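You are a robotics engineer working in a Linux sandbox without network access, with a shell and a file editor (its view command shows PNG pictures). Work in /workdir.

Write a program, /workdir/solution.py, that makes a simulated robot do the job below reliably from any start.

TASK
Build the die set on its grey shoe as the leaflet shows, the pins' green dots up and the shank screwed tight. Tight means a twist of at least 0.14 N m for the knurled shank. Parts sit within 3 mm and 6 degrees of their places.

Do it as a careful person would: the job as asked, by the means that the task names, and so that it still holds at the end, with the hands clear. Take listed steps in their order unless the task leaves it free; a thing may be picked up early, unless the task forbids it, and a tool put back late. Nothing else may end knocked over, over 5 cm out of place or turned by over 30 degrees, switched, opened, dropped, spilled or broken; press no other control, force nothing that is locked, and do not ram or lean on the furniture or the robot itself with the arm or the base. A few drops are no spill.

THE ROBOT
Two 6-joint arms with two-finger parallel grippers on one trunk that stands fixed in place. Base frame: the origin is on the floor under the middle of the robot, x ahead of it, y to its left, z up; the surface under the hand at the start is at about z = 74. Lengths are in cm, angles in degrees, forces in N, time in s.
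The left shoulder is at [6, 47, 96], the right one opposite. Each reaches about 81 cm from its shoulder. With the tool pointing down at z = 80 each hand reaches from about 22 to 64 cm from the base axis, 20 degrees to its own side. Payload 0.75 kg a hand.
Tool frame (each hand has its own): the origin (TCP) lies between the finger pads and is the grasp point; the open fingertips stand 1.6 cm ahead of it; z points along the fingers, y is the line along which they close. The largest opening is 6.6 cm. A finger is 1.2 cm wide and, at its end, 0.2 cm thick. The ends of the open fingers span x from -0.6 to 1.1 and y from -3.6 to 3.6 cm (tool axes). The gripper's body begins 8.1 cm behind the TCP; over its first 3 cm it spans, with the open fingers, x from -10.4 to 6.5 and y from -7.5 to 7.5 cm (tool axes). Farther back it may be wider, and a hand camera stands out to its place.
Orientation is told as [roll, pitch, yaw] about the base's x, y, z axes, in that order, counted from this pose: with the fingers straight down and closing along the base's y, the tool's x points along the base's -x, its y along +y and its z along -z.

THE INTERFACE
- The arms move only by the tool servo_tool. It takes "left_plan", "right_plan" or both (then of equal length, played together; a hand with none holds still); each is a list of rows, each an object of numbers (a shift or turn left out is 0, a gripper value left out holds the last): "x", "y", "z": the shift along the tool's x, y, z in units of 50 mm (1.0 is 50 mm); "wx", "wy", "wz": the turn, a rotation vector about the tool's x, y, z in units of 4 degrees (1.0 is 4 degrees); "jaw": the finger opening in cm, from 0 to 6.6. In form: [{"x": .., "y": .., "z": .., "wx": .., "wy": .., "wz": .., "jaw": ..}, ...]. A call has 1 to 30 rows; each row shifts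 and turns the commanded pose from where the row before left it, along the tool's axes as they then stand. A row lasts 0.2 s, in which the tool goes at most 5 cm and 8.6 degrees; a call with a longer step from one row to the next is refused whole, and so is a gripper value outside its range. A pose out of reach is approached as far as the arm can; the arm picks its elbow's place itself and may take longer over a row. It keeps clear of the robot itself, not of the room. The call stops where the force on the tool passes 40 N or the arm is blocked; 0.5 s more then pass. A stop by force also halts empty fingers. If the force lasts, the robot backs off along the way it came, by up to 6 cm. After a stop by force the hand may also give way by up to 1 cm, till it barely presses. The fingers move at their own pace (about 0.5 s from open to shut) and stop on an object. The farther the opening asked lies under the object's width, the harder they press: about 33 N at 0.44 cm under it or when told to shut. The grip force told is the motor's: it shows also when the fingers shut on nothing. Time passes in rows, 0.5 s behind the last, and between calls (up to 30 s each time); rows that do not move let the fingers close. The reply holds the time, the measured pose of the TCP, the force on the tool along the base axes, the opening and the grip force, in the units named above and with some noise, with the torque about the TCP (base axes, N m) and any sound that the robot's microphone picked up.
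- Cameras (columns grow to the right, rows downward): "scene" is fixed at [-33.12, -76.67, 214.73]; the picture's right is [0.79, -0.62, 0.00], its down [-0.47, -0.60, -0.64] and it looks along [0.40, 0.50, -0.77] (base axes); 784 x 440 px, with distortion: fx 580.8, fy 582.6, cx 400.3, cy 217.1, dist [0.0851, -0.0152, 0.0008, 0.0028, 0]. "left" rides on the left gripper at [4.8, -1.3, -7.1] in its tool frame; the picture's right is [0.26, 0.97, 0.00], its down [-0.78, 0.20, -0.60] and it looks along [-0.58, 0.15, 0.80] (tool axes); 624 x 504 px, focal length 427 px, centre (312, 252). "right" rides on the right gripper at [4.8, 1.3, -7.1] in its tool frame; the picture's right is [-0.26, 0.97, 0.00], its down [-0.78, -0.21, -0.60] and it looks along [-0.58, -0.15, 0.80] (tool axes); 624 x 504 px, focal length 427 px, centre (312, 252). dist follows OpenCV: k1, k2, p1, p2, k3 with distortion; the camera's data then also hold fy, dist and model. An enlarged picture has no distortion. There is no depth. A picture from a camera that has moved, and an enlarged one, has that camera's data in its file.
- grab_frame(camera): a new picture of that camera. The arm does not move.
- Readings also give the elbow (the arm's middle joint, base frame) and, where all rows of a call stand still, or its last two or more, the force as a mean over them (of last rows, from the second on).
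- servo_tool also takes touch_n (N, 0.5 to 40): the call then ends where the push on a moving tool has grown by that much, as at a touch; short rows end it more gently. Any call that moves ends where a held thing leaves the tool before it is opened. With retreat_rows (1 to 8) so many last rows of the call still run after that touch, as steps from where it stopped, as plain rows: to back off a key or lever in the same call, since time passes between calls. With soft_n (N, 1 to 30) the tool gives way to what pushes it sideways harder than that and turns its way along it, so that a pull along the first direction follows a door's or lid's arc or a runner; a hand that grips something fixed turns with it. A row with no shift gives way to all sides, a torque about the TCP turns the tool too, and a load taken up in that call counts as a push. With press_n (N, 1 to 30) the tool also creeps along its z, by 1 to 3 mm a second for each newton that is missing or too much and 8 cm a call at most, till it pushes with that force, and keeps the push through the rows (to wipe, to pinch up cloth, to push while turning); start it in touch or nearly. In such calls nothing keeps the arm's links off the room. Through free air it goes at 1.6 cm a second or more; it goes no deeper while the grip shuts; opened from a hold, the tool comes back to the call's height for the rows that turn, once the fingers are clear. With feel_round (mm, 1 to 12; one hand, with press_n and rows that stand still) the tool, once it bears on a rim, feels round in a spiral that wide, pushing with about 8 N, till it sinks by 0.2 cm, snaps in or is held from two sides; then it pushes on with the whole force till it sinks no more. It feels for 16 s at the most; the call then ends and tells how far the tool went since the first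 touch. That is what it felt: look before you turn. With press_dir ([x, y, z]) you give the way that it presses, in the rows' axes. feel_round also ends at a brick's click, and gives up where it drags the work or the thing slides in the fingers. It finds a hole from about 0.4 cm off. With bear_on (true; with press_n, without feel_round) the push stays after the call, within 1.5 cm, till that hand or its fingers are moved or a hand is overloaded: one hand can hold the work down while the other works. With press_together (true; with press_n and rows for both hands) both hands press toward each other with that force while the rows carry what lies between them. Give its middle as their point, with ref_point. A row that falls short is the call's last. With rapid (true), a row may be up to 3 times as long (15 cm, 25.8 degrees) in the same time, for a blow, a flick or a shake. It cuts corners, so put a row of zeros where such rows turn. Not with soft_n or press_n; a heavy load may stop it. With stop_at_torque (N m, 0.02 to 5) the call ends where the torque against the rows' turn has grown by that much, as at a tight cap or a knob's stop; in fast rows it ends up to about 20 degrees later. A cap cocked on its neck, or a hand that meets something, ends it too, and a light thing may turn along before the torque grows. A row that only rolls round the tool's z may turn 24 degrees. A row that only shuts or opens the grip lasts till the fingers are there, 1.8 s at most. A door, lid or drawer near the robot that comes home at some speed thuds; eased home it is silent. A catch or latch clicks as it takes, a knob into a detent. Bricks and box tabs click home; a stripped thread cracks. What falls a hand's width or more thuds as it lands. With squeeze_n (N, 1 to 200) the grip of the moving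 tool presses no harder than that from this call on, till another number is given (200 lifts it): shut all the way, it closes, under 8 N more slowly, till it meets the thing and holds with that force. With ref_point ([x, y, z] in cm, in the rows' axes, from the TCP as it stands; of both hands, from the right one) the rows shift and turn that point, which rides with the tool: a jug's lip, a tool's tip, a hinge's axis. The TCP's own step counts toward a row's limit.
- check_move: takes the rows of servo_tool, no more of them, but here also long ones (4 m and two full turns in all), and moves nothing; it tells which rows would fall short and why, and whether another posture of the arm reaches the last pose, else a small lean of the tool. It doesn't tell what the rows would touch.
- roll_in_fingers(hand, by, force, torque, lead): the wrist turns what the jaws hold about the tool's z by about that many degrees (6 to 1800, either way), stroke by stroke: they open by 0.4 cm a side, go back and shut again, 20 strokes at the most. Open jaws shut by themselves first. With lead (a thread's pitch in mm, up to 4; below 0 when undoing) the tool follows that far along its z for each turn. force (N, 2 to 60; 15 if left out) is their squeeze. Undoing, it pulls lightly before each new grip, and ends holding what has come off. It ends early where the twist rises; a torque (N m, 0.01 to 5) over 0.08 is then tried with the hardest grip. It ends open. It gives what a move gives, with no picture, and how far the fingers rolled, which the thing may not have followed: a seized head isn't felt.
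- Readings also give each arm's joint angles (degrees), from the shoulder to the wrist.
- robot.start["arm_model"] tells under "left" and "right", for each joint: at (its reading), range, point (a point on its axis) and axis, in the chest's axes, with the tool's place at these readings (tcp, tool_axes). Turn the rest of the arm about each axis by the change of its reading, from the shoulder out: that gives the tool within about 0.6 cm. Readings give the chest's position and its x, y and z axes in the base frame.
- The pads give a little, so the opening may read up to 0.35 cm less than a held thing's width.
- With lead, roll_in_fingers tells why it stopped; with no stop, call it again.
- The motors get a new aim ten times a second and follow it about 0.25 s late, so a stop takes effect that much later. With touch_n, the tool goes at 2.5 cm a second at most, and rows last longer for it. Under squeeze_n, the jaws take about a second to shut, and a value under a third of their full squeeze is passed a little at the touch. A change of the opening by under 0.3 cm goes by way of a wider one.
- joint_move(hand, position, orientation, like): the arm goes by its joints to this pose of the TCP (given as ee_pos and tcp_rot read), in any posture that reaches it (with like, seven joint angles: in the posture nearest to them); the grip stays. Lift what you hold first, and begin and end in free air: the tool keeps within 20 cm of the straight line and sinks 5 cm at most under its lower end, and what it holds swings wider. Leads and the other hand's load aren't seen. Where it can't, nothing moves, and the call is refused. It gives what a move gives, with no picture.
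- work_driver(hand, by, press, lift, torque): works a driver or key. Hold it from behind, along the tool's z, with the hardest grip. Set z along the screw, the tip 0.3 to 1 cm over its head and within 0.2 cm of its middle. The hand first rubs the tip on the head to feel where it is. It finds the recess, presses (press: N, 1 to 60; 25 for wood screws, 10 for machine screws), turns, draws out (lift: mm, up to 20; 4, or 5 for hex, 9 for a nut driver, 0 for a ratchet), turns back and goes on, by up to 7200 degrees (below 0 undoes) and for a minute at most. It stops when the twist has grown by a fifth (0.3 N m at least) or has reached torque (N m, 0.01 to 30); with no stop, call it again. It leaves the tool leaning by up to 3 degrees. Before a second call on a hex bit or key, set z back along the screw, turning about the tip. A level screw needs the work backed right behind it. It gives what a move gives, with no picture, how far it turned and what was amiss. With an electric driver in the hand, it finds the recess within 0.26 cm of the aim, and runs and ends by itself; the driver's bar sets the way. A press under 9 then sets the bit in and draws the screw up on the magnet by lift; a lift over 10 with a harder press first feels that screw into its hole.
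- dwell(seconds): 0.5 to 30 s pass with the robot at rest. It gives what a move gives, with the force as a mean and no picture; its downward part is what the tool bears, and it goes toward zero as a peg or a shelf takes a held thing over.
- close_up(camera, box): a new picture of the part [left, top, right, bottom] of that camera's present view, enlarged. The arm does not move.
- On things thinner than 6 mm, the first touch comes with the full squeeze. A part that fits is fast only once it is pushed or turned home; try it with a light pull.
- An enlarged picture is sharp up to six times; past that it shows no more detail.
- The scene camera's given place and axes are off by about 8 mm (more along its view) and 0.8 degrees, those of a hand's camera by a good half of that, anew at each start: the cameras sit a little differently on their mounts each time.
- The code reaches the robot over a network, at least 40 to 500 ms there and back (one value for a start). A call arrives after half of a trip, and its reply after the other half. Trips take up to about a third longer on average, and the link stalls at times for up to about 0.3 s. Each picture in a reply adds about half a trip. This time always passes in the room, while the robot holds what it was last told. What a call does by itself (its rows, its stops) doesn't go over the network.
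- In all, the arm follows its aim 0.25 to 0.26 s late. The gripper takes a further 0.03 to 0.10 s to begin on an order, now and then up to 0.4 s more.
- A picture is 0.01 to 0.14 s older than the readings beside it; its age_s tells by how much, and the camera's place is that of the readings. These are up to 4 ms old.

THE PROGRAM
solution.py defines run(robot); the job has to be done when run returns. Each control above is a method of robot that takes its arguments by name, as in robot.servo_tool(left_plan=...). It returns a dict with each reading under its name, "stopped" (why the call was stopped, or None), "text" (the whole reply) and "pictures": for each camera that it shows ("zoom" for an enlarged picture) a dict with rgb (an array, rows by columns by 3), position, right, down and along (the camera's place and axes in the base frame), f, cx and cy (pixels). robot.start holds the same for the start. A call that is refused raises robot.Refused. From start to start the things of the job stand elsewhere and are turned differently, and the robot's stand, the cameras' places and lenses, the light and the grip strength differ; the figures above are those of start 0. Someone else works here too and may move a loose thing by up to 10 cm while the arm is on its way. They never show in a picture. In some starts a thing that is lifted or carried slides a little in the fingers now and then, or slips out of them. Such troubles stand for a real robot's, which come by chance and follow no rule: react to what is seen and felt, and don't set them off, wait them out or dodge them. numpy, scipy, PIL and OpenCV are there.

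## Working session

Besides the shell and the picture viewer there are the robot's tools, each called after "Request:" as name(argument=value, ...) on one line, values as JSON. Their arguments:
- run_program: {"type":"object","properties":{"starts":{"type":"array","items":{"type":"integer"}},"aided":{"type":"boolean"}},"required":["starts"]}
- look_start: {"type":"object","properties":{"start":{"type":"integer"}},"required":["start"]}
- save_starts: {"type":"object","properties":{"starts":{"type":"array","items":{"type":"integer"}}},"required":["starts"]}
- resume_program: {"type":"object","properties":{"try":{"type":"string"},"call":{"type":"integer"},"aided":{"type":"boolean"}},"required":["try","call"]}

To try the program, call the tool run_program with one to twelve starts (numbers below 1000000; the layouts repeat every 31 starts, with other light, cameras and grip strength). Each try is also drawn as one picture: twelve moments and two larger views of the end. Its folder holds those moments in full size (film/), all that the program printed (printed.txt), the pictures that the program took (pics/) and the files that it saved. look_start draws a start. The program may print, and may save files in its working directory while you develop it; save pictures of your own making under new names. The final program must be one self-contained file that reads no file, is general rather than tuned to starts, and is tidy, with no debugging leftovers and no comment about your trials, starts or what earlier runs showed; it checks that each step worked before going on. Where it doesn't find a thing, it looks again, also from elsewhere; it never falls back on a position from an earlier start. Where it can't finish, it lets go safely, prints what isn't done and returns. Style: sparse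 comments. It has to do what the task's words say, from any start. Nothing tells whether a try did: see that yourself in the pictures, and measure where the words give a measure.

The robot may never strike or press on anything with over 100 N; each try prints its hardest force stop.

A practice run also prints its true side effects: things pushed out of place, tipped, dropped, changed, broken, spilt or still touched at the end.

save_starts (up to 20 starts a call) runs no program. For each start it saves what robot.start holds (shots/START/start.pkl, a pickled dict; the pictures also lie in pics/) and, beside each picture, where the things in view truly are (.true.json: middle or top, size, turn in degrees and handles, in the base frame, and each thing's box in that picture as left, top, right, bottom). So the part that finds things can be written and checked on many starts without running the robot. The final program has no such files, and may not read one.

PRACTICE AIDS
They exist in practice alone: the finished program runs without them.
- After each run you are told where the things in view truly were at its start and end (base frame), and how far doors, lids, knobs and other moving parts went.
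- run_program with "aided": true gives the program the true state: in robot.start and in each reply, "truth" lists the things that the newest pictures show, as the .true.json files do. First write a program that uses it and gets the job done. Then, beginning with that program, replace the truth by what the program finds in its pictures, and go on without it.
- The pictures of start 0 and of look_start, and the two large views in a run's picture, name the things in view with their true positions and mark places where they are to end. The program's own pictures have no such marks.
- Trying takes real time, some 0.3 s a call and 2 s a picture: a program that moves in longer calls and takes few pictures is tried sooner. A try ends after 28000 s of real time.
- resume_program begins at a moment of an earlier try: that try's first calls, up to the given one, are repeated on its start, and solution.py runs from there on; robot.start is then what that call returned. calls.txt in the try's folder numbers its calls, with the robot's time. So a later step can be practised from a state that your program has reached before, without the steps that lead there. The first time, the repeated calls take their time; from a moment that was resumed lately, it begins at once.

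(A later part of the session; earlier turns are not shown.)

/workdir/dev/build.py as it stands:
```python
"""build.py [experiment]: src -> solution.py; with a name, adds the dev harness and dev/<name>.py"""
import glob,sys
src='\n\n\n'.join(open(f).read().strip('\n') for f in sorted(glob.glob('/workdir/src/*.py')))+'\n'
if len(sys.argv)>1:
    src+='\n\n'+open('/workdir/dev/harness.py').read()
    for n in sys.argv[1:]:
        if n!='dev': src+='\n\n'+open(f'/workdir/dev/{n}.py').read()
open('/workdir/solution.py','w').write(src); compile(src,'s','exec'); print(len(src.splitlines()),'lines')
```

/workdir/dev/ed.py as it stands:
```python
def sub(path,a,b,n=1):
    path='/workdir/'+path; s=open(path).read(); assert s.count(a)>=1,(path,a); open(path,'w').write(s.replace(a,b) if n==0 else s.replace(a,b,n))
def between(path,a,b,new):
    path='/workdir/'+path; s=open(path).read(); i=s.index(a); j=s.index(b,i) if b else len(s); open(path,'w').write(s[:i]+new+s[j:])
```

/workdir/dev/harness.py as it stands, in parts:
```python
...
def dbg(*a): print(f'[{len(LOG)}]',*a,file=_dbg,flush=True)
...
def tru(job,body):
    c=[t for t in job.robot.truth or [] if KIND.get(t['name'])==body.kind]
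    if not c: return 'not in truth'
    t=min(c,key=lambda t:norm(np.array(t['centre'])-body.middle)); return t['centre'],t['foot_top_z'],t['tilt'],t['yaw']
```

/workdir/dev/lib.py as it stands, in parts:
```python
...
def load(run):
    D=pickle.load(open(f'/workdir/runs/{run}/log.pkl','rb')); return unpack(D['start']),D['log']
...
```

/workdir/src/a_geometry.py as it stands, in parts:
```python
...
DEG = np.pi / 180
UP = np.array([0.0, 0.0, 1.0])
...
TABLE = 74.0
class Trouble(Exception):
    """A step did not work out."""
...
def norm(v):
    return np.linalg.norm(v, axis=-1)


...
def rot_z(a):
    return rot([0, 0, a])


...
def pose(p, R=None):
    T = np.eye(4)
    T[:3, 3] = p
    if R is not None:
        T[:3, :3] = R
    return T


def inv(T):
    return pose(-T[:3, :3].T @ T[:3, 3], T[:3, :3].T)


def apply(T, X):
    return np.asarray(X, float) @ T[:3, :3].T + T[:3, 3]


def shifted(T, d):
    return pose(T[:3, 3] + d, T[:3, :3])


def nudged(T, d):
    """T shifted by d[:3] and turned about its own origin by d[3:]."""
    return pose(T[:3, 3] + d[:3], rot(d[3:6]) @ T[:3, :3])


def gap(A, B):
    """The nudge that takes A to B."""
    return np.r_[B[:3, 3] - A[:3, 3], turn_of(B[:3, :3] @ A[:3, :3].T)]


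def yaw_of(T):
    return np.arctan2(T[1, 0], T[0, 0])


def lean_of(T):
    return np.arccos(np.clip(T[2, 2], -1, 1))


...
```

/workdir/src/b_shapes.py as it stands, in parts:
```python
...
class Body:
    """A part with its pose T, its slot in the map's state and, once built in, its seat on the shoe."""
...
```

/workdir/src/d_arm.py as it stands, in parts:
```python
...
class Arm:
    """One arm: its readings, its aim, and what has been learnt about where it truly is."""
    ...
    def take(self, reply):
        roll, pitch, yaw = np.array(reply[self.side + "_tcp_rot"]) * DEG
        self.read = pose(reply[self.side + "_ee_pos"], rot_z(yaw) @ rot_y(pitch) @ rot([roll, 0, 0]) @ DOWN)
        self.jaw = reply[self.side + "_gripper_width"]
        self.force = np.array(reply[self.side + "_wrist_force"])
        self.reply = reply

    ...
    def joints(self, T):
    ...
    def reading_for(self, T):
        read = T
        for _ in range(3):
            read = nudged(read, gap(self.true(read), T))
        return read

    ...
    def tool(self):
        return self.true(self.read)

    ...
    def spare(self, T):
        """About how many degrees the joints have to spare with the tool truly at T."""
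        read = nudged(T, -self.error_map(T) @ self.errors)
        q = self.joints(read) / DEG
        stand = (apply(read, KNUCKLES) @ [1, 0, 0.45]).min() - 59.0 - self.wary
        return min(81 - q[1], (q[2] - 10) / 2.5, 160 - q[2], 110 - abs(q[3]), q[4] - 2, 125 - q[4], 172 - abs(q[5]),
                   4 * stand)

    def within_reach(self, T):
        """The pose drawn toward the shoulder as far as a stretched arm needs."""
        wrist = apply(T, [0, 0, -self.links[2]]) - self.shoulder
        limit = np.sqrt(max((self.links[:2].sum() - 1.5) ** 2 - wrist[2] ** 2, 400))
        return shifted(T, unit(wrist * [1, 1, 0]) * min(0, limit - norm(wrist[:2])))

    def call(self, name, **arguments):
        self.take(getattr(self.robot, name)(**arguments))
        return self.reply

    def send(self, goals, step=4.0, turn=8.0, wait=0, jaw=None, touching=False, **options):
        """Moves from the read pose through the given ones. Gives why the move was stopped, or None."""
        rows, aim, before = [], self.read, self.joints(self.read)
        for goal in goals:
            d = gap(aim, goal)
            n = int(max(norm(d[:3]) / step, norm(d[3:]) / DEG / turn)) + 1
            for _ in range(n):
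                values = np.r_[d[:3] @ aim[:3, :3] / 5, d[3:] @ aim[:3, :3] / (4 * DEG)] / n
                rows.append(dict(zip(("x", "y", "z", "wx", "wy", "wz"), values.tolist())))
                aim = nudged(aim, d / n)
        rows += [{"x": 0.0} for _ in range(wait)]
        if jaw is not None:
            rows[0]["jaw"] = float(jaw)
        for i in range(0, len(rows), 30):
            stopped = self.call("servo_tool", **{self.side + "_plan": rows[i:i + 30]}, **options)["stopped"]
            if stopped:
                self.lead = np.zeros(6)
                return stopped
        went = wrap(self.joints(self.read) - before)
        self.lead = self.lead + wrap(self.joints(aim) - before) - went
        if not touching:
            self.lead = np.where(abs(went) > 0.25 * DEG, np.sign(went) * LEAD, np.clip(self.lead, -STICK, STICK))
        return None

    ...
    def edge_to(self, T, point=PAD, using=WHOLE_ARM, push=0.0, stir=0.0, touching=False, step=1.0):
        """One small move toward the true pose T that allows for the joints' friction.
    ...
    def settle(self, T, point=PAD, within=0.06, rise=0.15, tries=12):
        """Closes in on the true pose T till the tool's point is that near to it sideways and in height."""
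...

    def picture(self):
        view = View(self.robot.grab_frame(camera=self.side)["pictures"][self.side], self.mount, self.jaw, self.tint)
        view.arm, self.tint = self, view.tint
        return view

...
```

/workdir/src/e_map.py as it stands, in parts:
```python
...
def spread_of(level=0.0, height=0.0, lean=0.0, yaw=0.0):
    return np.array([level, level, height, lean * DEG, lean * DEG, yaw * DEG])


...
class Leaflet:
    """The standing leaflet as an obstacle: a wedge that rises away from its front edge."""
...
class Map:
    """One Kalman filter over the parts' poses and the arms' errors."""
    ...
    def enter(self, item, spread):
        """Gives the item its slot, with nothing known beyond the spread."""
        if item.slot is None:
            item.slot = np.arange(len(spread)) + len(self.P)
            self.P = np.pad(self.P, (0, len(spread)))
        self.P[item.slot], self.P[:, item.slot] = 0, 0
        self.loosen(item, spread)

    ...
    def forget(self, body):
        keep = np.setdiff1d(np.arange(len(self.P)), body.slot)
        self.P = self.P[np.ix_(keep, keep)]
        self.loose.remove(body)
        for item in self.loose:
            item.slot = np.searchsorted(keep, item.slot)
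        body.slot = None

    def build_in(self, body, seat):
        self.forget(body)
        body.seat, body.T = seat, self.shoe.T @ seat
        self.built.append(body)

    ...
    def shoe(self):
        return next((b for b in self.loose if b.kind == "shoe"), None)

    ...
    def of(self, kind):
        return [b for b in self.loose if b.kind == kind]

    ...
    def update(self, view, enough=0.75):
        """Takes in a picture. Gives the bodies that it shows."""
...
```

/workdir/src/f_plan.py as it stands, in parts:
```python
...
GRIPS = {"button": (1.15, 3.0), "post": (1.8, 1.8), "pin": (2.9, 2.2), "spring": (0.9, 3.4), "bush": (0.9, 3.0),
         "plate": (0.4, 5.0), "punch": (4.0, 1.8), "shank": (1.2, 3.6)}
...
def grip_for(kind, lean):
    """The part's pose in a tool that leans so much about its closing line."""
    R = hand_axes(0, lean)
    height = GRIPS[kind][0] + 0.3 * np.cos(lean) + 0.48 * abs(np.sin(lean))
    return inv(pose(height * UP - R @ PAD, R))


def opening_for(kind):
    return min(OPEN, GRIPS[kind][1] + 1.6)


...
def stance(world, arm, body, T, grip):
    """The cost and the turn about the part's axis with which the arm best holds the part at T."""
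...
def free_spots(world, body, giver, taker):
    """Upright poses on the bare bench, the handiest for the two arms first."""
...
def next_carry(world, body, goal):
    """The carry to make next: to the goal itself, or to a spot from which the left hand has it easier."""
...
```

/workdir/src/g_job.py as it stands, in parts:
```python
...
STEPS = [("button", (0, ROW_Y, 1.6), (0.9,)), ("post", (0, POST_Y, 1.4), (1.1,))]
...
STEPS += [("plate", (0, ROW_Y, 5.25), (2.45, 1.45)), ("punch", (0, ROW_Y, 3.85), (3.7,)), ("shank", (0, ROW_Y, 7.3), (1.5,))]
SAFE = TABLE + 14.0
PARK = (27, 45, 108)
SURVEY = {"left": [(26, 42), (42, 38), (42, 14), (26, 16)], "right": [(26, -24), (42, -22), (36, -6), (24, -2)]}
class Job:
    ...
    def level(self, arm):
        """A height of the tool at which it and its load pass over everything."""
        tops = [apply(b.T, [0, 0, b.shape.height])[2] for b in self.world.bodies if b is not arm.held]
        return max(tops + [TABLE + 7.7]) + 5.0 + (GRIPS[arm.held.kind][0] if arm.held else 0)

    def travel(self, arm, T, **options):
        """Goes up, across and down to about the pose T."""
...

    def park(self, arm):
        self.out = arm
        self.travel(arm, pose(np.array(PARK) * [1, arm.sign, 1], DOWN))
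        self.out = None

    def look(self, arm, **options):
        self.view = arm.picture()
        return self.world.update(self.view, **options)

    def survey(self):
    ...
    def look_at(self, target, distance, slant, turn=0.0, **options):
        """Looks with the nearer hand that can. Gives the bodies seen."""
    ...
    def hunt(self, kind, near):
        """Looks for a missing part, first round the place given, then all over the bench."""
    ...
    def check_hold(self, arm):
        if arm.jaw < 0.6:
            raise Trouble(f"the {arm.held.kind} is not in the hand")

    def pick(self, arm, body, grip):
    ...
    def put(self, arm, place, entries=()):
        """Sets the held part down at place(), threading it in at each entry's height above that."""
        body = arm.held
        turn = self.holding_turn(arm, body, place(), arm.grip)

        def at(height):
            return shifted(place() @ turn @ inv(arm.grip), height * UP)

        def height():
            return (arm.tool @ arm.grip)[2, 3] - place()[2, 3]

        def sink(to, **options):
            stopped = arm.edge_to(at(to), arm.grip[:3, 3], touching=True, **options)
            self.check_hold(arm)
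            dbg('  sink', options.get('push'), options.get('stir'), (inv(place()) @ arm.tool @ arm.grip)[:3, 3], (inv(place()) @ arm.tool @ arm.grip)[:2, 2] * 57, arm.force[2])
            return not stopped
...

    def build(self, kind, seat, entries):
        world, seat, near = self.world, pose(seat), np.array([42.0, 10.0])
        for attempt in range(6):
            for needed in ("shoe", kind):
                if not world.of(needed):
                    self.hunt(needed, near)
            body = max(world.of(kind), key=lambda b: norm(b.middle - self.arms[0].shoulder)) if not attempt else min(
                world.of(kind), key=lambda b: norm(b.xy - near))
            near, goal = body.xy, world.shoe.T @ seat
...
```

View /workdir/runs/017_start35/film/11_153s.png

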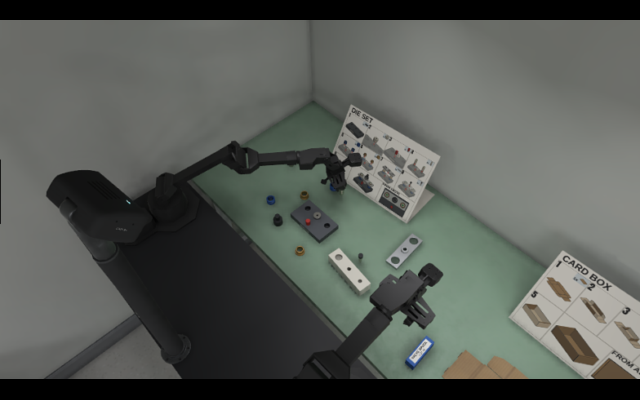

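```bash
cd /workdir && cat > dev/x_restore.py <<'E'
def restore(robot,run='017_start47'):
    S=pickle.load(open(f'/workdir/runs/{run}/state.pkl','rb'))
    job=Job.__new__(Job); job.robot=robot; job.arms=[]
    for d in S['arms']:
        a=Arm.__new__(Arm); a.__dict__.update(d); a.robot=robot; a.take(robot.start); job.arms.append(a)
    W=job.world=Map.__new__(Map); W.arms=job.arms; W.P=S['P']; W.loose=[]; W.built=[]
    W.leaflet=Leaflet.__new__(Leaflet); W.leaflet.T=S['leaflet']
    for k,T,slot in S['loose']: b=Body(k,T); b.slot=slot; W.loose.append(b)
    for k,seat in S['built']: b=Body(k,W.shoe.T@seat); b.seat=seat; W.built.append(b)
    job.out=job.arms[0]
    return job
E
cat > dev/x_screw.py <<'E'
def main(robot):
    job=restore(robot); W=job.world; arm=job.arms[0]; body=W.built[-1]
    grip=grip_for('shank',0); grip[0,3]=0
    def show(tag):
        job.look(arm)
        t=[t for t in robot.truth if t['name']=='knurled shank']; s=[t for t in robot.truth if t['name']=='die shoe']; p=[t for t in robot.truth if t['name']=='top plate']
        dbg(tag,[(x['centre'],x['foot_top_z'],x['yaw'],x['tilt']) for x in t+s+p],'q5',arm.joints(arm.read)[5]/DEG,(inv(body.T)@arm.tool@grip)[:3,3],arm.reply['left_torque'],arm.reply['clock'])
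        return t
    dbg(show('start'))
    def at(q5):
        T=body.T@inv(grip); return T@pose(0,rot_z(q5*DEG-arm.joints(arm.reading_for(T))[5]))
    def roll(deg,**k):
        n=int(abs(deg)/k.pop('rate',20))+1
        return arm.call('servo_tool',left_plan=[{'wz':deg/n/4}]*n,**k)
    for stroke in range(7):
        roll(-110-arm.joints(arm.read)[5]/DEG)
        job.look(arm)
        arm.settle(at(-110),np.zeros(3),within=0.06)
        arm.call('servo_tool',left_plan=[{'jaw':0.0}],squeeze_n=20)
        show('shut')
        r=roll(220,stop_at_torque=0.2,rate=10)
        dbg(r['stopped'],r['text'][-300:].replace('\n',' '))
        show('rolled')
        arm.call('servo_tool',left_plan=[{'jaw':5.0}])
        dbg(show('open'))
        if r['stopped']: break
E
python3 dev/build.py x_restore x_screw
```

```text
1366 lines
```

Request:
resume_program(try="017_start47", call=435, aided=true)

```text
start 47: the program ran to its end; ended at 722 s after 79 calls; force stops 0; side effects: none; picture: runs/018_start47/film.png
truly, at the start (base frame, cm): passed pin middle [58.9, 20.1, 77.6], turned 167.0 degrees; die spring middle [29.2, 12.1, 75.1], turned -21.0 degrees; guide bush middle [22.6, 21.8, 75.0], turned -163.0 degrees; passed pin middle [28.8, 22.6, 77.6], turned 164.0 degrees; die spring middle [44.3, 34.3, 75.1], turned 129.0 degrees; guide bush middle [54.9, 34.4, 75.0], turned 172.0 degrees; die button middle [29.8, 0.5, 78.1], turned -87.0 degrees; stop post middle [30.4, -11.5, 78.6], turned -87.0 degrees; top plate middle [51.4, 17.9, 75.1], turned -77.0 degrees; round punch middle [46.6, -0.8, 76.4], turned 1.0 degrees; knurled shank middle [41.2, -12.2, 76.4], turned -64.0 degrees; punch holder middle [30.1, -5.5, 76.0], turned -87.0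 degrees; die shoe middle [40.1, 15.5, 75.2], turned -90.0 degrees; leaflet middle [73.6, 11.0, 87.3], turned -92.0 degrees
truly, at the end (base frame, cm): passed pin middle [41.8, 9.9, 78.1], turned 148.0 degrees; die spring middle [41.8, 9.8, 77.6], turned -10.0 degrees; guide bush middle [41.7, 21.1, 79.7], turned 157.0 degrees; passed pin middle [41.7, 21.1, 78.1], turned 175.0 degrees; guide bush middle [41.9, 9.9, 79.7], turned 135.0 degrees; stop post middle [37.0, 15.5, 77.1], turned -69.0 degrees; top plate middle [41.8, 15.6, 80.4], turned -89.0 degrees; knurled shank middle [41.8, 15.6, 83.2], turned -91.0 degrees; die shoe middle [40.1, 15.5, 75.2], turned -90.0 degrees; punch holder middle [30.0, -5.4, 76.0], turned -88.0 degrees; leaflet middle [73.6, 11.0, 87.3], turned -92.0 degrees; spool carton middle [30.6, -45.5, 75.6], turned -87.0 degrees; card box left inner wall middle [36.6, -57.6, 74.1], turned to 0.0 degrees (shut 90.0, open 0.0); card box left wall top middle [36.6, -61.0, 74.1], turned to 0.0 degrees (shut 90.0, open 0.0); card box left front ear middle [26.9, -65.0, 74.1], turned to 0.0 degrees (shut 90.0, open 0.0); card box left outer wall middle [36.6, -64.5, 74.1], turned to 0.0 degrees (shut 90.0, open 0.0)
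truly, parts that move: card box left inner wall turns from 90 (shut) to 0 (open) degrees: 0 at the start, 0 to 0 on the way, 0 at the end; card box left wall top turns from 90 (shut) to 0 (open) degrees: 0 at the start, 0 to 0 on the way, 0 at the end; card box left front ear turns from 90 (shut) to 0 (open) degrees: 0 at the start, 0 to 0 on the way, 0 at the end; card box left outer wall turns from 90 (shut) to 0 (open) degrees: 0 at the start, 0 to 0 on the way, 0 at the end
```

```bash
cd /workdir && dev/d | grep -v PIC | cut -c1-420 | grep -v "'name'" ; dev/d | grep "'name'" | tail -1
```

```text
[1] start [([41.9, 15.4, 83.8], [81.3, 86.2], -34.0, 0), ([40.1, 15.5, 75.2], [74.0, 76.5], -90.0, 0), ([41.9, 15.4, 80.4], [79.3, 81.6], -90.0, 0)] q5 0.39982483395450014 [-0. -0.08 -0.06] [-0.09, -0.21, -0.06] 599.0
[8] shut [([41.9, 15.4, 83.8], [81.3, 86.2], -34.0, 0), ([40.1, 15.5, 75.2], [74.0, 76.5], -90.0, 0), ([41.9, 15.4, 80.5], [79.3, 81.6], -90.0, 0)] q5 -110.51436192343074 [-0.03 -0.01 -0.08] [-0.24, -0.12, 0.04] 607.7
[9] None ipper_width: 5.22 right_finger_force: 0.0 right_joint angles: [3.4, -27.0, 0.0, 111.7, 1.4, 95.5, 3.0] right_elbow: [-2.31, -47.5, 125.39] left joints allow a turn about the tool's z of: [60.0, -280.0] chest position: [-0.0, 0.0, 95.99] chest axes: [[1.0, 0.0, 0.0], [0.0, 1.0, 0.0], [0.0, 0.0, 1.0]]
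[10] rolled [([41.9, 15.4, 83.8], [81.3, 86.3], 106.0, 1), ([40.1, 15.5, 75.2], [74.0, 76.5], -90.0, 0), ([41.9, 15.5, 80.5], [79.3, 81.8], -91.0, 1)] q5 109.04202409551043 [0.02 -0.04 -0.04] [-0.15, 0.19, 0.05] 613.7
[12] open [([41.8, 15.5, 83.7], [81.2, 86.1], 107.0, 0), ([40.1, 15.5, 75.2], [74.0, 76.5], -90.0, 0), ([41.8, 15.5, 80.4], [79.3, 81.6], -90.0, 0)] q5 108.73138671949982 [0.04 0.08 -0.02] [0.0, 0.16, 0.04] 616.0
[18] shut [([41.8, 15.5, 83.7], [81.2, 86.1], 107.0, 0), ([40.1, 15.5, 75.2], [74.0, 76.5], -90.0, 0), ([41.8, 15.5, 80.5], [79.3, 81.6], -90.0, 0)] q5 -109.70468683015187 [-0.05 -0.03 -0.02] [-0.02, -0.23, -0.03] 624.1
[19] None ipper_width: 5.22 right_finger_force: 0.0 right_joint angles: [3.4, -27.0, 0.0, 111.7, 1.4, 95.5, 3.0] right_elbow: [-2.31, -47.5, 125.39] left joints allow a turn about the tool's z of: [60.0, -280.0] chest position: [-0.0, 0.0, 95.99] chest axes: [[1.0, 0.0, 0.0], [0.0, 1.0, 0.0], [0.0, 0.0, 1.0]]
[20] rolled [([41.9, 15.5, 83.6], [81.2, 86.1], -113.0, 0), ([40.1, 15.5, 75.2], [74.0, 76.5], -90.0, 0), ([41.9, 15.5, 80.5], [79.3, 81.7], -91.0, 0)] q5 110.08858807371416 [0. 0.07 0.03] [0.22, 0.14, -0.01] 630.1
[22] open [([41.8, 15.5, 83.6], [81.2, 86.1], -113.0, 0), ([40.1, 15.5, 75.2], [74.0, 76.5], -90.0, 0), ([41.8, 15.5, 80.4], [79.3, 81.6], -90.0, 0)] q5 109.98038409643877 [0.07 0.07 -0.01] [0.21, 0.09, -0.04] 632.5
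[29] shut [([42.0, 15.5, 83.6], [81.1, 86.1], -113.0, 1), ([40.1, 15.5, 75.2], [74.0, 76.5], -90.0, 0), ([41.9, 15.5, 80.5], [79.3, 81.7], -90.0, 1)] q5 -109.98854554729232 [0.08 0.02 -0.05] [-0.26, -0.13, 0.03] 641.5
[30] None ipper_width: 5.22 right_finger_force: 0.2 right_joint angles: [3.4, -27.0, 0.0, 111.7, 1.4, 95.5, 3.0] right_elbow: [-2.31, -47.5, 125.39] left joints allow a turn about the tool's z of: [60.0, -280.0] chest position: [-0.0, 0.0, 95.99] chest axes: [[1.0, 0.0, 0.0], [0.0, 1.0, 0.0], [0.0, 0.0, 1.0]]
[31] rolled [([41.9, 15.5, 83.6], [81.1, 86.0], 28.0, 0), ([40.1, 15.5, 75.2], [74.0, 76.5], -90.0, 0), ([41.9, 15.4, 80.5], [79.3, 81.7], -91.0, 0)] q5 109.72503590323606 [0.05 0.09 0.04] [0.22, 0.17, 0.01] 647.5
[33] open [([41.9, 15.5, 83.5], [81.1, 86.0], 28.0, 0), ([40.1, 15.5, 75.2], [74.0, 76.5], -90.0, 0), ([41.9, 15.5, 80.4], [79.3, 81.6], -91.0, 0)] q5 109.55947466021269 [-0.04 0.18 0.04] [0.03, 0.2, 0.03] 649.6
[42] shut [([41.9, 15.5, 83.5], [81.1, 86.0], 28.0, 0), ([40.1, 15.5, 75.2], [74.0, 76.5], -90.0, 0), ([41.9, 15.5, 80.5], [79.3, 81.6], -90.0, 0)] q5 -109.65188087911051 [0.06 -0.1 0.07] [-0.21, -0.13, 0.05] 660.7
[43] None idth: 5.22 right_finger_force: 0.2 right_joint angles: [3.4, -27.0, 0.0, 111.7, 1.4, 95.5, 3.0] right_elbow: [-2.31, -47.5, 125.39] left joints allow a turn about the tool's z of: [60.0, -280.0] chest position: [-0.0, 0.0, 95.99] chest axes: [[1.0, 0.0, -0.0001], [0.0, 1.0, 0.0], [0.0001, 0.0, 1.0]]
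[44] rolled [([41.9, 15.5, 83.5], [81.0, 86.0], 168.0, 2), ([40.1, 15.5, 75.2], [74.0, 76.5], -90.0, 0), ([41.8, 15.5, 80.5], [79.3, 81.8], -91.0, 2)] q5 110.21340790941733 [-0.13 0.16 0.14] [-0.14, -0.26, 0.04] 666.7
[46] open [([41.7, 15.5, 83.4], [81.0, 85.9], 168.0, 0), ([40.1, 15.5, 75.2], [74.0, 76.5], -90.0, 0), ([41.7, 15.5, 80.4], [79.3, 81.6], -90.0, 0)] q5 110.27319485560129 [-0.19 0.12 0.15] [-0.19, -0.1, 0.03] 669.0
[52] shut [([41.8, 15.5, 83.4], [81.0, 85.9], 168.0, 0), ([40.1, 15.5, 75.2], [74.0, 76.5], -90.0, 0), ([41.8, 15.5, 80.5], [79.3, 81.6], -90.0, 0)] q5 -110.13451218830265 [-0.01 -0.04 0.02] [-0.25, -0.19, 0.08] 677.4
[53] None idth: 5.22 right_finger_force: 0.0 right_joint angles: [3.4, -27.0, 0.0, 111.7, 1.4, 95.5, 3.0] right_elbow: [-2.31, -47.5, 125.39] left joints allow a turn about the tool's z of: [60.0, -280.0] chest position: [0.01, 0.0, 95.99] chest axes: [[1.0, 0.0, -0.0001], [0.0, 1.0, 0.0], [0.0001, 0.0, 1.0]]
[54] rolled [([41.8, 15.5, 83.4], [80.9, 85.9], -50.0, 1), ([40.1, 15.5, 75.2], [74.0, 76.5], -90.0, 0), ([41.7, 15.5, 80.5], [79.3, 81.7], -90.0, 1)] q5 109.55476959436561 [-0.06 0.02 -0.02] [-0.29, -0.14, 0.13] 683.3
[56] open [([41.7, 15.5, 83.3], [80.9, 85.8], -49.0, 0), ([40.1, 15.5, 75.2], [74.0, 76.5], -90.0, 0), ([41.7, 15.5, 80.4], [79.3, 81.6], -90.0, 0)] q5 109.87788836778384 [-0.16 -0.05 0.] [-0.24, -0.07, 0.07] 685.1
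[64] shut [([41.8, 15.5, 83.3], [80.9, 85.8], -49.0, 0), ([40.1, 15.5, 75.2], [74.0, 76.5], -90.0, 0), ([41.8, 15.5, 80.5], [79.3, 81.6], -90.0, 0)] q5 -110.38483999087468 [-0.01 -0.02 0.07] [0.03, -0.15, -0.02] 695.0
[65] None ipper_width: 5.22 right_finger_force: 0.1 right_joint angles: [3.4, -27.0, 0.0, 111.7, 1.4, 95.5, 3.0] right_elbow: [-2.31, -47.5, 125.39] left joints allow a turn about the tool's z of: [60.0, -280.0] chest position: [-0.0, 0.0, 95.99] chest axes: [[1.0, 0.0, 0.0], [0.0, 1.0, 0.0], [0.0, 0.0, 1.0]]
[66] rolled [([41.9, 15.5, 83.3], [80.8, 85.8], 91.0, 1), ([40.1, 15.5, 75.2], [74.0, 76.5], -90.0, 0), ([41.9, 15.5, 80.5], [79.3, 81.8], -91.0, 1)] q5 109.37630071621368 [0.03 0.05 0.05] [-0.16, -0.06, 0.07] 701.0
[68] open [([41.8, 15.5, 83.2], [80.8, 85.7], 91.0, 0), ([40.1, 15.5, 75.2], [74.0, 76.5], -90.0, 0), ([41.8, 15.5, 80.4], [79.3, 81.6], -90.0, 0)] q5 109.19225862048589 [-0.01 0.2 0.06] [0.03, 0.17, 0.05] 703.4
[75] shut [([41.8, 15.5, 83.2], [80.8, 85.7], 91.0, 0), ([40.1, 15.5, 75.2], [74.0, 76.5], -90.0, 0), ([41.8, 15.5, 80.4], [79.3, 81.6], -90.0, 0)] q5 -110.40043480000354 [-0.04 -0.04 0.01] [0.09, 0.23, 0.06] 712.5
[76] STOPPED stopped in row 23 (left hand): the torque grew by the amount asked; the commanded pose is now the measured one
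[76] stopped in row 23 (left hand): the torque grew by the amount asked; the commanded pose is now the measured one 2.31, -47.5, 125.39] left joints allow a turn about the tool's z of: [80.0, -270.0] chest position: [0.01, 0.0, 95.99] chest axes: [[1.0, 0.0, -0.0001], [0.0, 1.0, 0.0], [0.0001, 0.0, 1.0]] stopped in row 23 (left hand): the torque grew by the amount asked; the commanded pose is now the measured one
[77] rolled [([41.8, 15.6, 83.2], [80.7, 85.6], -91.0, 0), ([40.1, 15.5, 75.2], [74.0, 76.5], -90.0, 0), ([41.8, 15.6, 80.5], [79.3, 81.6], -89.0, 0)] q5 97.49502789480039 [-0.33 0.33 0.11] [-0.19, -0.14, -0.14] 719.4
[79] open [([41.8, 15.6, 83.2], [80.7, 85.6], -91.0, 0), ([40.1, 15.5, 75.2], [74.0, 76.5], -90.0, 0), ([41.8, 15.6, 80.4], [79.3, 81.6], -89.0, 0)] q5 97.38640435937782 [-0.4 0.29 0.11] [-0.16, -0.05, 0.01] 721.6
[79] [{'name': 'knurled shank', 'centre': [41.8, 15.6, 83.2], 'size': [3.6, 3.6, 4.9], 'yaw': -91.0, 'tilt': 0, 'foot_top_z': [80.7, 85.6]}]
```

View /workdir/runs/018_start47/film.png

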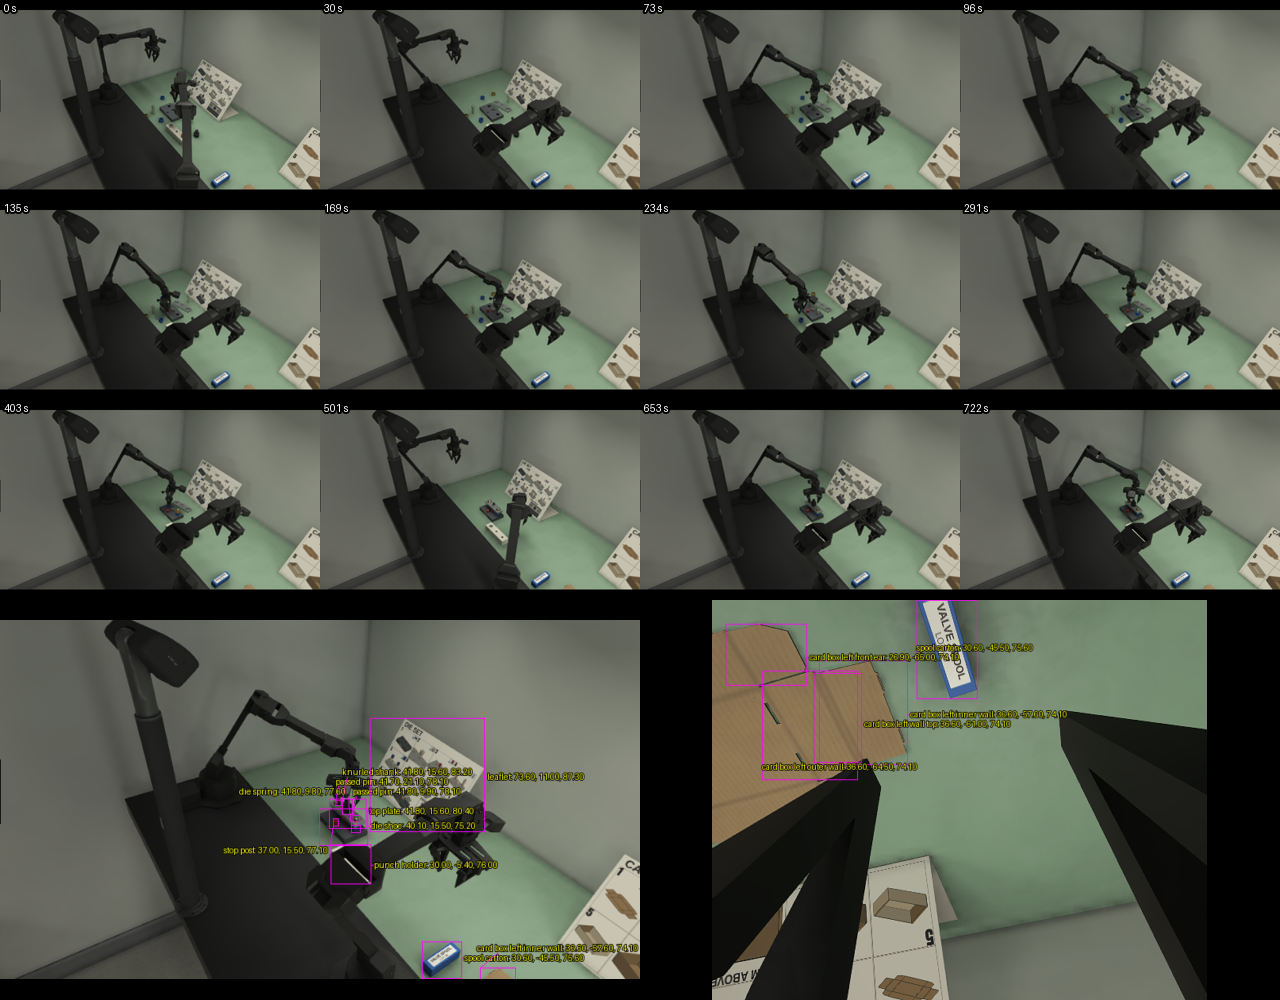

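```bash
cd /workdir && tail -7 runs/018_start47/calls.txt | cut -c1-150 && cat > dev/x_screw2.py <<'E'
def main(robot):
    job=restore(robot); W=job.world; arm=job.arms[0]; body=W.built[-1]
    def show(tag):
        robot.grab_frame(camera='left')
        t=[t for t in robot.truth if t['name']=='knurled shank']; s=[t for t in robot.truth if t['name']=='die shoe']; p=[t for t in robot.truth if t['name']=='top plate']
        dbg(tag,[(x['foot_top_z'][0],x['yaw']) for x in t+s+p],'q5',round(arm.joints(arm.read)[5]/DEG,1),arm.read[:3,3],arm.reply['left_torque'],arm.jaw,arm.reply['left_finger_force'],[l for l in arm.reply['text'].splitlines() if not l.startswith(('left','right','chest','clock'))])
    def roll(deg,**k):
        n=int(abs(deg)/k.pop('rate',20))+1
        return arm.call('servo_tool',left_plan=[{'wz':deg/n/4}]*n,**k)
    roll(110); show('a')
    for i in range(22):
        roll(6,rate=3); show(i)
    arm.call('servo_tool',left_plan=[{'jaw':0.0}]*3,squeeze_n=200)
    for i in range(5):
        roll(6,rate=3); show(i)
E
python3 dev/build.py x_restore x_screw2
```

```text
508 710.9 s servo_tool
509 712.5 s servo_tool
510 712.7 s grab_frame
511 719.4 s servo_tool
512 719.7 s grab_frame
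513 721.6 s servo_tool
514 721.8 s grab_frame
1355 lines
```

Request:
resume_program(try="018_start47", call=509, aided=true)

```text
start 47: the program ran to its end; ended at 765 s after 57 calls; force stops 0; side effects: ds shank is still touched; picture: runs/019_start47/film.png
truly, at the start (base frame, cm): passed pin middle [58.9, 20.1, 77.6], turned 167.0 degrees; die spring middle [29.2, 12.1, 75.1], turned -21.0 degrees; guide bush middle [22.6, 21.8, 75.0], turned -163.0 degrees; passed pin middle [28.8, 22.6, 77.6], turned 164.0 degrees; die spring middle [44.3, 34.3, 75.1], turned 129.0 degrees; guide bush middle [54.9, 34.4, 75.0], turned 172.0 degrees; die button middle [29.8, 0.5, 78.1], turned -87.0 degrees; stop post middle [30.4, -11.5, 78.6], turned -87.0 degrees; top plate middle [51.4, 17.9, 75.1], turned -77.0 degrees; round punch middle [46.6, -0.8, 76.4], turned 1.0 degrees; knurled shank middle [41.2, -12.2, 76.4], turned -64.0 degrees; punch holder middle [30.1, -5.5, 76.0], turned -87.0 degrees; die shoe middle [40.1, 15.5, 75.2], turned -90.0 degrees; leaflet middle [73.6, 11.0, 87.3], turned -92.0 degrees
truly, at the end (base frame, cm): passed pin middle [41.7, 10.0, 78.1], turned 149.0 degrees; die spring middle [41.8, 9.9, 77.6], turned -9.0 degrees; guide bush middle [41.6, 21.2, 79.7], turned 158.0 degrees; passed pin middle [41.7, 21.2, 78.1], turned 176.0 degrees; die spring middle [41.8, 21.1, 77.6], turned 109.0 degrees; guide bush middle [41.7, 10.0, 79.7], turned 135.0 degrees; die button middle [41.8, 15.5, 76.6], turned -57.0 degrees; stop post middle [37.0, 15.5, 77.1], turned -69.0 degrees; top plate middle [41.6, 15.6, 80.6], turned -90.0 degrees; knurled shank middle [41.3, 15.6, 83.3], turned -90.0 degrees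; die shoe middle [40.1, 15.5, 75.2], turned -90.0 degrees; punch holder middle [30.0, -5.4, 76.0], turned -88.0 degrees; leaflet middle [73.6, 11.0, 87.3], turned -92.0 degrees; spool carton middle [30.6, -45.5, 75.6], turned -87.0 degrees; card box left inner wall middle [36.6, -57.6, 74.1], turned to 0.0 degrees (shut 90.0, open 0.0); card box left wall top middle [36.6, -61.0, 74.1], turned to 0.0 degrees (shut 90.0, open 0.0)
truly, parts that move: card box left inner wall turns from 90 (shut) to 0 (open) degrees: 0 at the start, 0 to 0 on the way, 0 at the end; card box left wall top turns from 90 (shut) to 0 (open) degrees: 0 at the start, 0 to 0 on the way, 0 at the end; card box left front ear turns from 90 (shut) to 0 (open) degrees: 0 at the start, 0 to 0 on the way, 0 at the end; card box left outer wall turns from 90 (shut) to 0 (open) degrees: 0 at the start, 0 to 0 on the way, 0 at the end
```

```bash
cd /workdir && dev/d | cut -c1-260
```

```text
[2] a [(80.7, -18.0), (74.0, -90.0), (79.3, -90.0)] q5 -0.9 [41.85 15.88 84.13] [0.23, 0.08, 0.02] 3.53 19.9 []
[4] 0 [(80.7, -24.0), (74.0, -90.0), (79.3, -90.0)] q5 5.0 [41.85 15.88 84.13] [0.07, 0.15, 0.1] 3.53 19.2 []
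[6] 1 [(80.7, -30.0), (74.0, -90.0), (79.3, -90.0)] q5 10.8 [41.84 15.88 84.13] [-0.11, 0.01, 0.07] 3.53 19.6 []
[8] 2 [(80.7, -37.0), (74.0, -90.0), (79.3, -90.0)] q5 17.3 [41.84 15.87 84.12] [0.24, 0.01, 0.01] 3.53 19.5 []
[10] 3 [(80.7, -43.0), (74.0, -90.0), (79.3, -91.0)] q5 23.5 [41.81 15.88 84.13] [0.27, 0.03, 0.01] 3.53 18.9 []
[12] 4 [(80.7, -48.0), (74.0, -90.0), (79.3, -91.0)] q5 29.2 [41.81 15.87 84.12] [0.19, -0.08, 0.02] 3.53 19.5 []
[14] 5 [(80.7, -54.0), (74.0, -90.0), (79.3, -91.0)] q5 34.7 [41.81 15.87 84.12] [-0.09, 0.06, 0.09] 3.53 19.4 []
[16] 6 [(80.7, -60.0), (74.0, -90.0), (79.3, -91.0)] q5 40.7 [41.81 15.87 84.12] [-0.12, 0.01, 0.11] 3.53 19.0 []
[18] 7 [(80.7, -66.0), (74.0, -90.0), (79.3, -91.0)] q5 46.5 [41.81 15.87 84.12] [-0.08, -0.03, 0.14] 3.53 19.8 []
[20] 8 [(80.7, -71.0), (74.0, -90.0), (79.3, -91.0)] q5 52.2 [41.81 15.87 84.12] [-0.21, -0.06, 0.19] 3.53 18.8 []
[22] 9 [(80.7, -77.0), (74.0, -90.0), (79.3, -91.0)] q5 58.0 [41.82 15.88 84.12] [-0.04, 0.06, 0.25] 3.53 19.8 []
[24] 10 [(80.7, -82.0), (74.0, -90.0), (79.3, -91.0)] q5 63.5 [41.83 15.88 84.13] [-0.09, 0.01, 0.25] 3.53 19.5 []
[26] 11 [(80.7, -87.0), (74.0, -90.0), (79.3, -92.0)] q5 69.4 [41.84 15.88 84.13] [0.04, 0.13, 0.29] 3.56 19.6 []
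[28] 12 [(80.7, -88.0), (74.0, -90.0), (79.3, -92.0)] q5 75.7 [41.92 16. 84.12] [-0.11, -0.06, 0.31] 3.56 20.0 []
[30] 13 [(80.7, -88.0), (74.0, -90.0), (79.3, -92.0)] q5 81.9 [42.05 16.14 84.13] [-0.13, -0.03, 0.22] 3.53 18.5 []
[32] 14 [(80.7, -93.0), (74.0, -90.0), (79.3, -92.0)] q5 87.8 [42.1 16.15 84.13] [0.24, 0.05, 0.25] 3.53 18.6 []
[34] 15 [(80.7, -94.0), (74.0, -90.0), (79.3, -91.0)] q5 93.7 [42.15 16.24 84.15] [0.17, 0.06, 0.08] 3.49 18.0 []
[36] 16 [(80.7, -92.0), (74.0, -90.0), (79.3, -90.0)] q5 100.6 [42.24 16.35 84.16] [0.02, -0.09, 0.14] 3.38 17.0 []
[38] 17 [(80.7, -92.0), (74.0, -90.0), (79.3, -90.0)] q5 107.1 [42.36 16.4 84.2] [-0.16, -0.29, -0.02] 3.2 16.9 []
[40] 18 [(80.7, -92.0), (74.0, -90.0), (79.2, -90.0)] q5 113.5 [42.67 16.48 84.25] [0.12, 0.11, -0.03] 2.81 17.6 []
[42] 19 [(80.7, -92.0), (74.0, -90.0), (79.2, -90.0)] q5 118.9 [42.82 16.46 84.38] [0.04, -0.19, 0.08] 2.48 16.4 []
[44] 20 [(80.7, -91.0), (74.0, -90.0), (79.2, -90.0)] q5 124.0 [42.87 16.41 84.48] [-0.09, -0.19, 0.18] 2.27 18.9 []
[46] 21 [(80.7, -90.0), (74.0, -90.0), (79.2, -90.0)] q5 130.9 [43.2 16.17 84.74] [-0.1, -0.09, 0.03] 0.0 8.3 []
[47] STOPPED stopped in row 1 (left hand): the held thing left the tool; the commanded pose is now the measured one
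[49] 0 [(80.7, -91.0), (74.0, -90.0), (79.2, -90.0)] q5 136.4 [43.28 16.21 84.81] [-0.18, -0.13, 0.07] 0.0 25.7 []
[51] 1 [(80.7, -91.0), (74.0, -90.0), (79.2, -90.0)] q5 142.8 [43.31 16.25 84.83] [-0.11, 0.0, 0.05] 0.0 26.2 []
[53] 2 [(80.7, -90.0), (74.0, -90.0), (79.2, -90.0)] q5 148.6 [43.33 16.28 84.8] [-0.11, -0.01, 0.07] 0.0 25.4 []
[55] 3 [(80.7, -90.0), (74.0, -90.0), (79.2, -90.0)] q5 154.8 [43.35 16.3 84.81] [-0.04, -0.19, -0.04] 0.0 26.1 []
[57] 4 [(80.7, -90.0), (74.0, -90.0), (79.2, -90.0)] q5 160.5 [43.41 16.2 84.86] [-0.01, 0.06, 0.06] 0.0 25.5 []
```

```bash
cd /workdir
cd dev && python3 - <<'E'
from ed import *
sub('src/d_arm.py','(q[2] - 10) / 2.5','(q[2] - 17) / 2.5')
sub('src/d_arm.py','self.links[:2].sum() - 1.5','self.links[:2].sum() - 2.5')
sub('src/d_arm.py','''            d = gap(aim, goal)
            n = int(max(norm(d[:3]) / step, norm(d[3:]) / DEG / turn)) + 1
''','''            d, bends = gap(aim, goal), [self.joints(T)[2] + 0.05 for T in (aim, goal)]
            n = int(max(norm(d[:3]) / step, norm(d[3:]) / DEG / turn, 32 * np.ptp(np.log(bends)) / step)) + 1
''')
sub('src/d_arm.py','''    def picture(self):''','''    def roll(self, angle, step=20 * DEG, **options):
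        """Turns the tool about its own axis. Gives why it was stopped, or None."""
        return self.send([self.read @ pose(0, rot_z(angle * k / 3)) for k in (1, 2, 3)], turn=step / DEG, **options)

    def twist(self):
        """The torque with which the wrist turns the tool clockwise, friction included."""
        return -np.mean([self.call("dwell", seconds=0.5)[self.side + "_torque"] for _ in range(3)], axis=0) @ self.read[:3, 2]

    def picture(self):''')
sub('src/g_job.py','SAFE = TABLE + 14.0\n','PITCH, SHANK_HOME, TIGHT = 0.15, 6.7, 0.2\n')
between('src/g_job.py','''        for _ in range(3):
            path = [goal]''','    def park(','''        for step in (4.0, 2.0, 1.0, 1.0):
            path = [goal]
            if norm(gap(arm.read, goal)[[0, 1]]) > 2.5 or norm(gap(arm.read, goal)[3:]) > 10 * DEG:
                high = [shifted(end, max(0, self.level(arm) - end[2, 3]) * UP) for end in (arm.read, goal)]
                path = [arm.within_reach(nudged(high[0], k * gap(*high))) for k in (0, 0.33, 0.67, 1)] + path
            stopped = arm.send(path, step=step, wait=1, **options)
            self.check_hold(arm)
            if not stopped and norm(gap(arm.read, goal)[:3]) < 3:
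                return
        raise Trouble("the arm does not get there")

''')
sub('src/g_job.py','''        if arm.jaw < 0.6:
            raise Trouble(f"the {arm.held.kind} is not in the hand")
''','''        body = arm.held
        if body and arm.jaw < 0.6:
            body.T, arm.held = arm.tool @ arm.grip, None
            self.world.forget(body)
            raise Trouble(f"the {body.kind} has slipped out of the hand")
''')
between('src/g_job.py','    def build(self',None,'''    def set_down(self, arm, T):
        """Stands the held part on the bench."""
        body = arm.held
        self.put(arm, lambda: T)
        body.T = pose([*body.T[:2, 3], TABLE], rot_z(yaw_of(body.T)))
        self.world.enter(body, spread_of(0.7, 0.01, 0.1, 3 if body.shape.box else 0))
        self.look(arm)

    def empty_hands(self):
        for arm in (arm for arm in self.arms if arm.held):
            spots = free_spots(self.world, arm.held, arm, arm)
            T = next((T for T in spots if stance(self.world, arm, arm.held, T, arm.grip)[0] < np.inf), None)
            if T is None:
                raise Trouble(f"there is no room to put the {arm.held.kind} down")
            self.set_down(arm, T)

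    def sits(self, arm, body, seat):
        """Whether the part that was just let go is seen in its seat."""
        for turn in (None, 0, 50, -50):
            seen = self.look(arm) if turn is None else self.look_at(body.middle, 17, 40, turn)
            if body not in self.world.loose:
                return False
            off = inv(self.world.shoe.T @ seat) @ body.T
            top = apply(off, body.shape.height * UP) - body.shape.height * UP
            dbg(' sits', body in seen, top, lean_of(off) / DEG, tru(self, body))
            if body in seen and norm(top[:2]) < 0.35 and abs(top[2]) < 0.25 and lean_of(off) < 4 * DEG:
                return True
        return False

    def build(self, kind, seat, entries):
        world, seat, near = self.world, pose(seat), None
        for attempt in range(10):
            body = None
            try:
                self.empty_hands()
                for needed in ("shoe", kind):
                    if not world.of(needed):
                        self.hunt(needed, np.array([42.0, 10.0]) if near is None else near)
                body = min(world.of(kind), key=lambda b: -norm(b.middle - self.arms[0].shoulder) if near is None
                           else norm(b.xy - near))
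                goal = world.shoe.T @ seat
                carry = next_carry(world, body, goal)
                dbg('=====', kind, carry.arm.side, carry.lean, body.xy, carry.goal[:3, 3], carry.goal is goal)
                self.pick(carry.arm, body, carry.grip)
                if carry.goal is not goal:
                    self.set_down(carry.arm, carry.goal)
                else:
                    self.put(carry.arm, lambda: world.shoe.T @ seat, entries)
                    if self.sits(carry.arm, body, seat):
                        return world.build_in(body, seat)
            except Trouble as trouble:
                dbg('TROUBLE', trouble)
                if body is None:
                    raise
            near = body.xy
        raise Trouble(f"the {kind} does not get into its place")

    # -------- screwing

    def tighten(self):
        """Screws the shank down stroke by stroke till the wrist feels it tight."""
        arm, body = self.arms[0], self.world.built[-1]
        grip = grip_for("shank", 0)
        grip[:2, 3] = 0

        def around(roll, height=0.0):
            T = shifted(body.T @ inv(grip), height * UP)
            return T @ pose(0, rot_z(roll - arm.joints(arm.reading_for(T))[5]))

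        self.travel(arm, around(0, 8), jaw=opening_for("shank"))
        for height in (4.5, 0.5):
            self.look(arm)
            arm.settle(around(0, height), np.zeros(3), within=0.2, rise=0.35, tries=6)
        turned, snug, tight = 0.0, False, False
        for stroke in range(16):
            start = -(40 if snug else 130) * DEG
            arm.roll(start - 6 * DEG - arm.joints(arm.read)[5])
            self.look(arm)
            arm.settle(around(start), np.zeros(3))
            if snug:
                arm.roll(4 * DEG)
                friction = arm.twist()
            arm.send([], wait=3, jaw=0.0)
            if abs(arm.jaw - GRIPS["shank"][1]) > 0.3:
                raise Trouble("the fingers did not close on the shank")
            for _ in range(10 if snug else 0):
                arm.roll(3 * DEG, touching=True)
                twist = arm.twist() - friction
                dbg(' twist', twist, friction, arm.jaw)
                tight = twist > TIGHT
                if tight:
                    break
            snug = not snug and bool(arm.roll(-2 * start, 9 * DEG, touching=True, stop_at_torque=0.08))
            went = arm.joints(arm.read)[5] - start
            turned += went
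            body.seat[2, 3] = max(SHANK_HOME, body.seat[2, 3] - PITCH * went / (2 * np.pi))
            arm.send([], wait=3, jaw=opening_for("shank"))
            dbg(' stroke', turned / DEG, snug, tight, tru(self, body))
            if tight:
                break
        arm.edge_to(shifted(arm.tool, 5 * UP), step=1.5)
        self.look(arm)
        dbg(' screwed', tru(self, body))
        if not tight:
            raise Trouble("the shank does not get tight")

    def withdraw(self):
        """Lets go of what is still held and takes the hands away."""
        try:
            self.empty_hands()
        except Trouble as trouble:
            print("Could not put a part down:", trouble)
        if self.out:
            self.park(self.out)


def run(robot):
    job, undone = Job(robot), [step[0] for step in STEPS] + ["tightening the shank"]
    try:
        job.survey()
        for step in STEPS:
            job.build(*step)
            undone.pop(0)
        job.tighten()
        print("The die set is built and its shank is tight.")
    except (Trouble, robot.Refused) as trouble:
        print(f"Stopped, as {trouble}. Not done: {', '.join(undone)}.")
    try:
        job.withdraw()
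    except (Trouble, robot.Refused) as trouble:
        print("Could not take the hands away:", trouble)
''')
E
cd .. && python3 dev/build.py dev
```

```text
1437 lines
```

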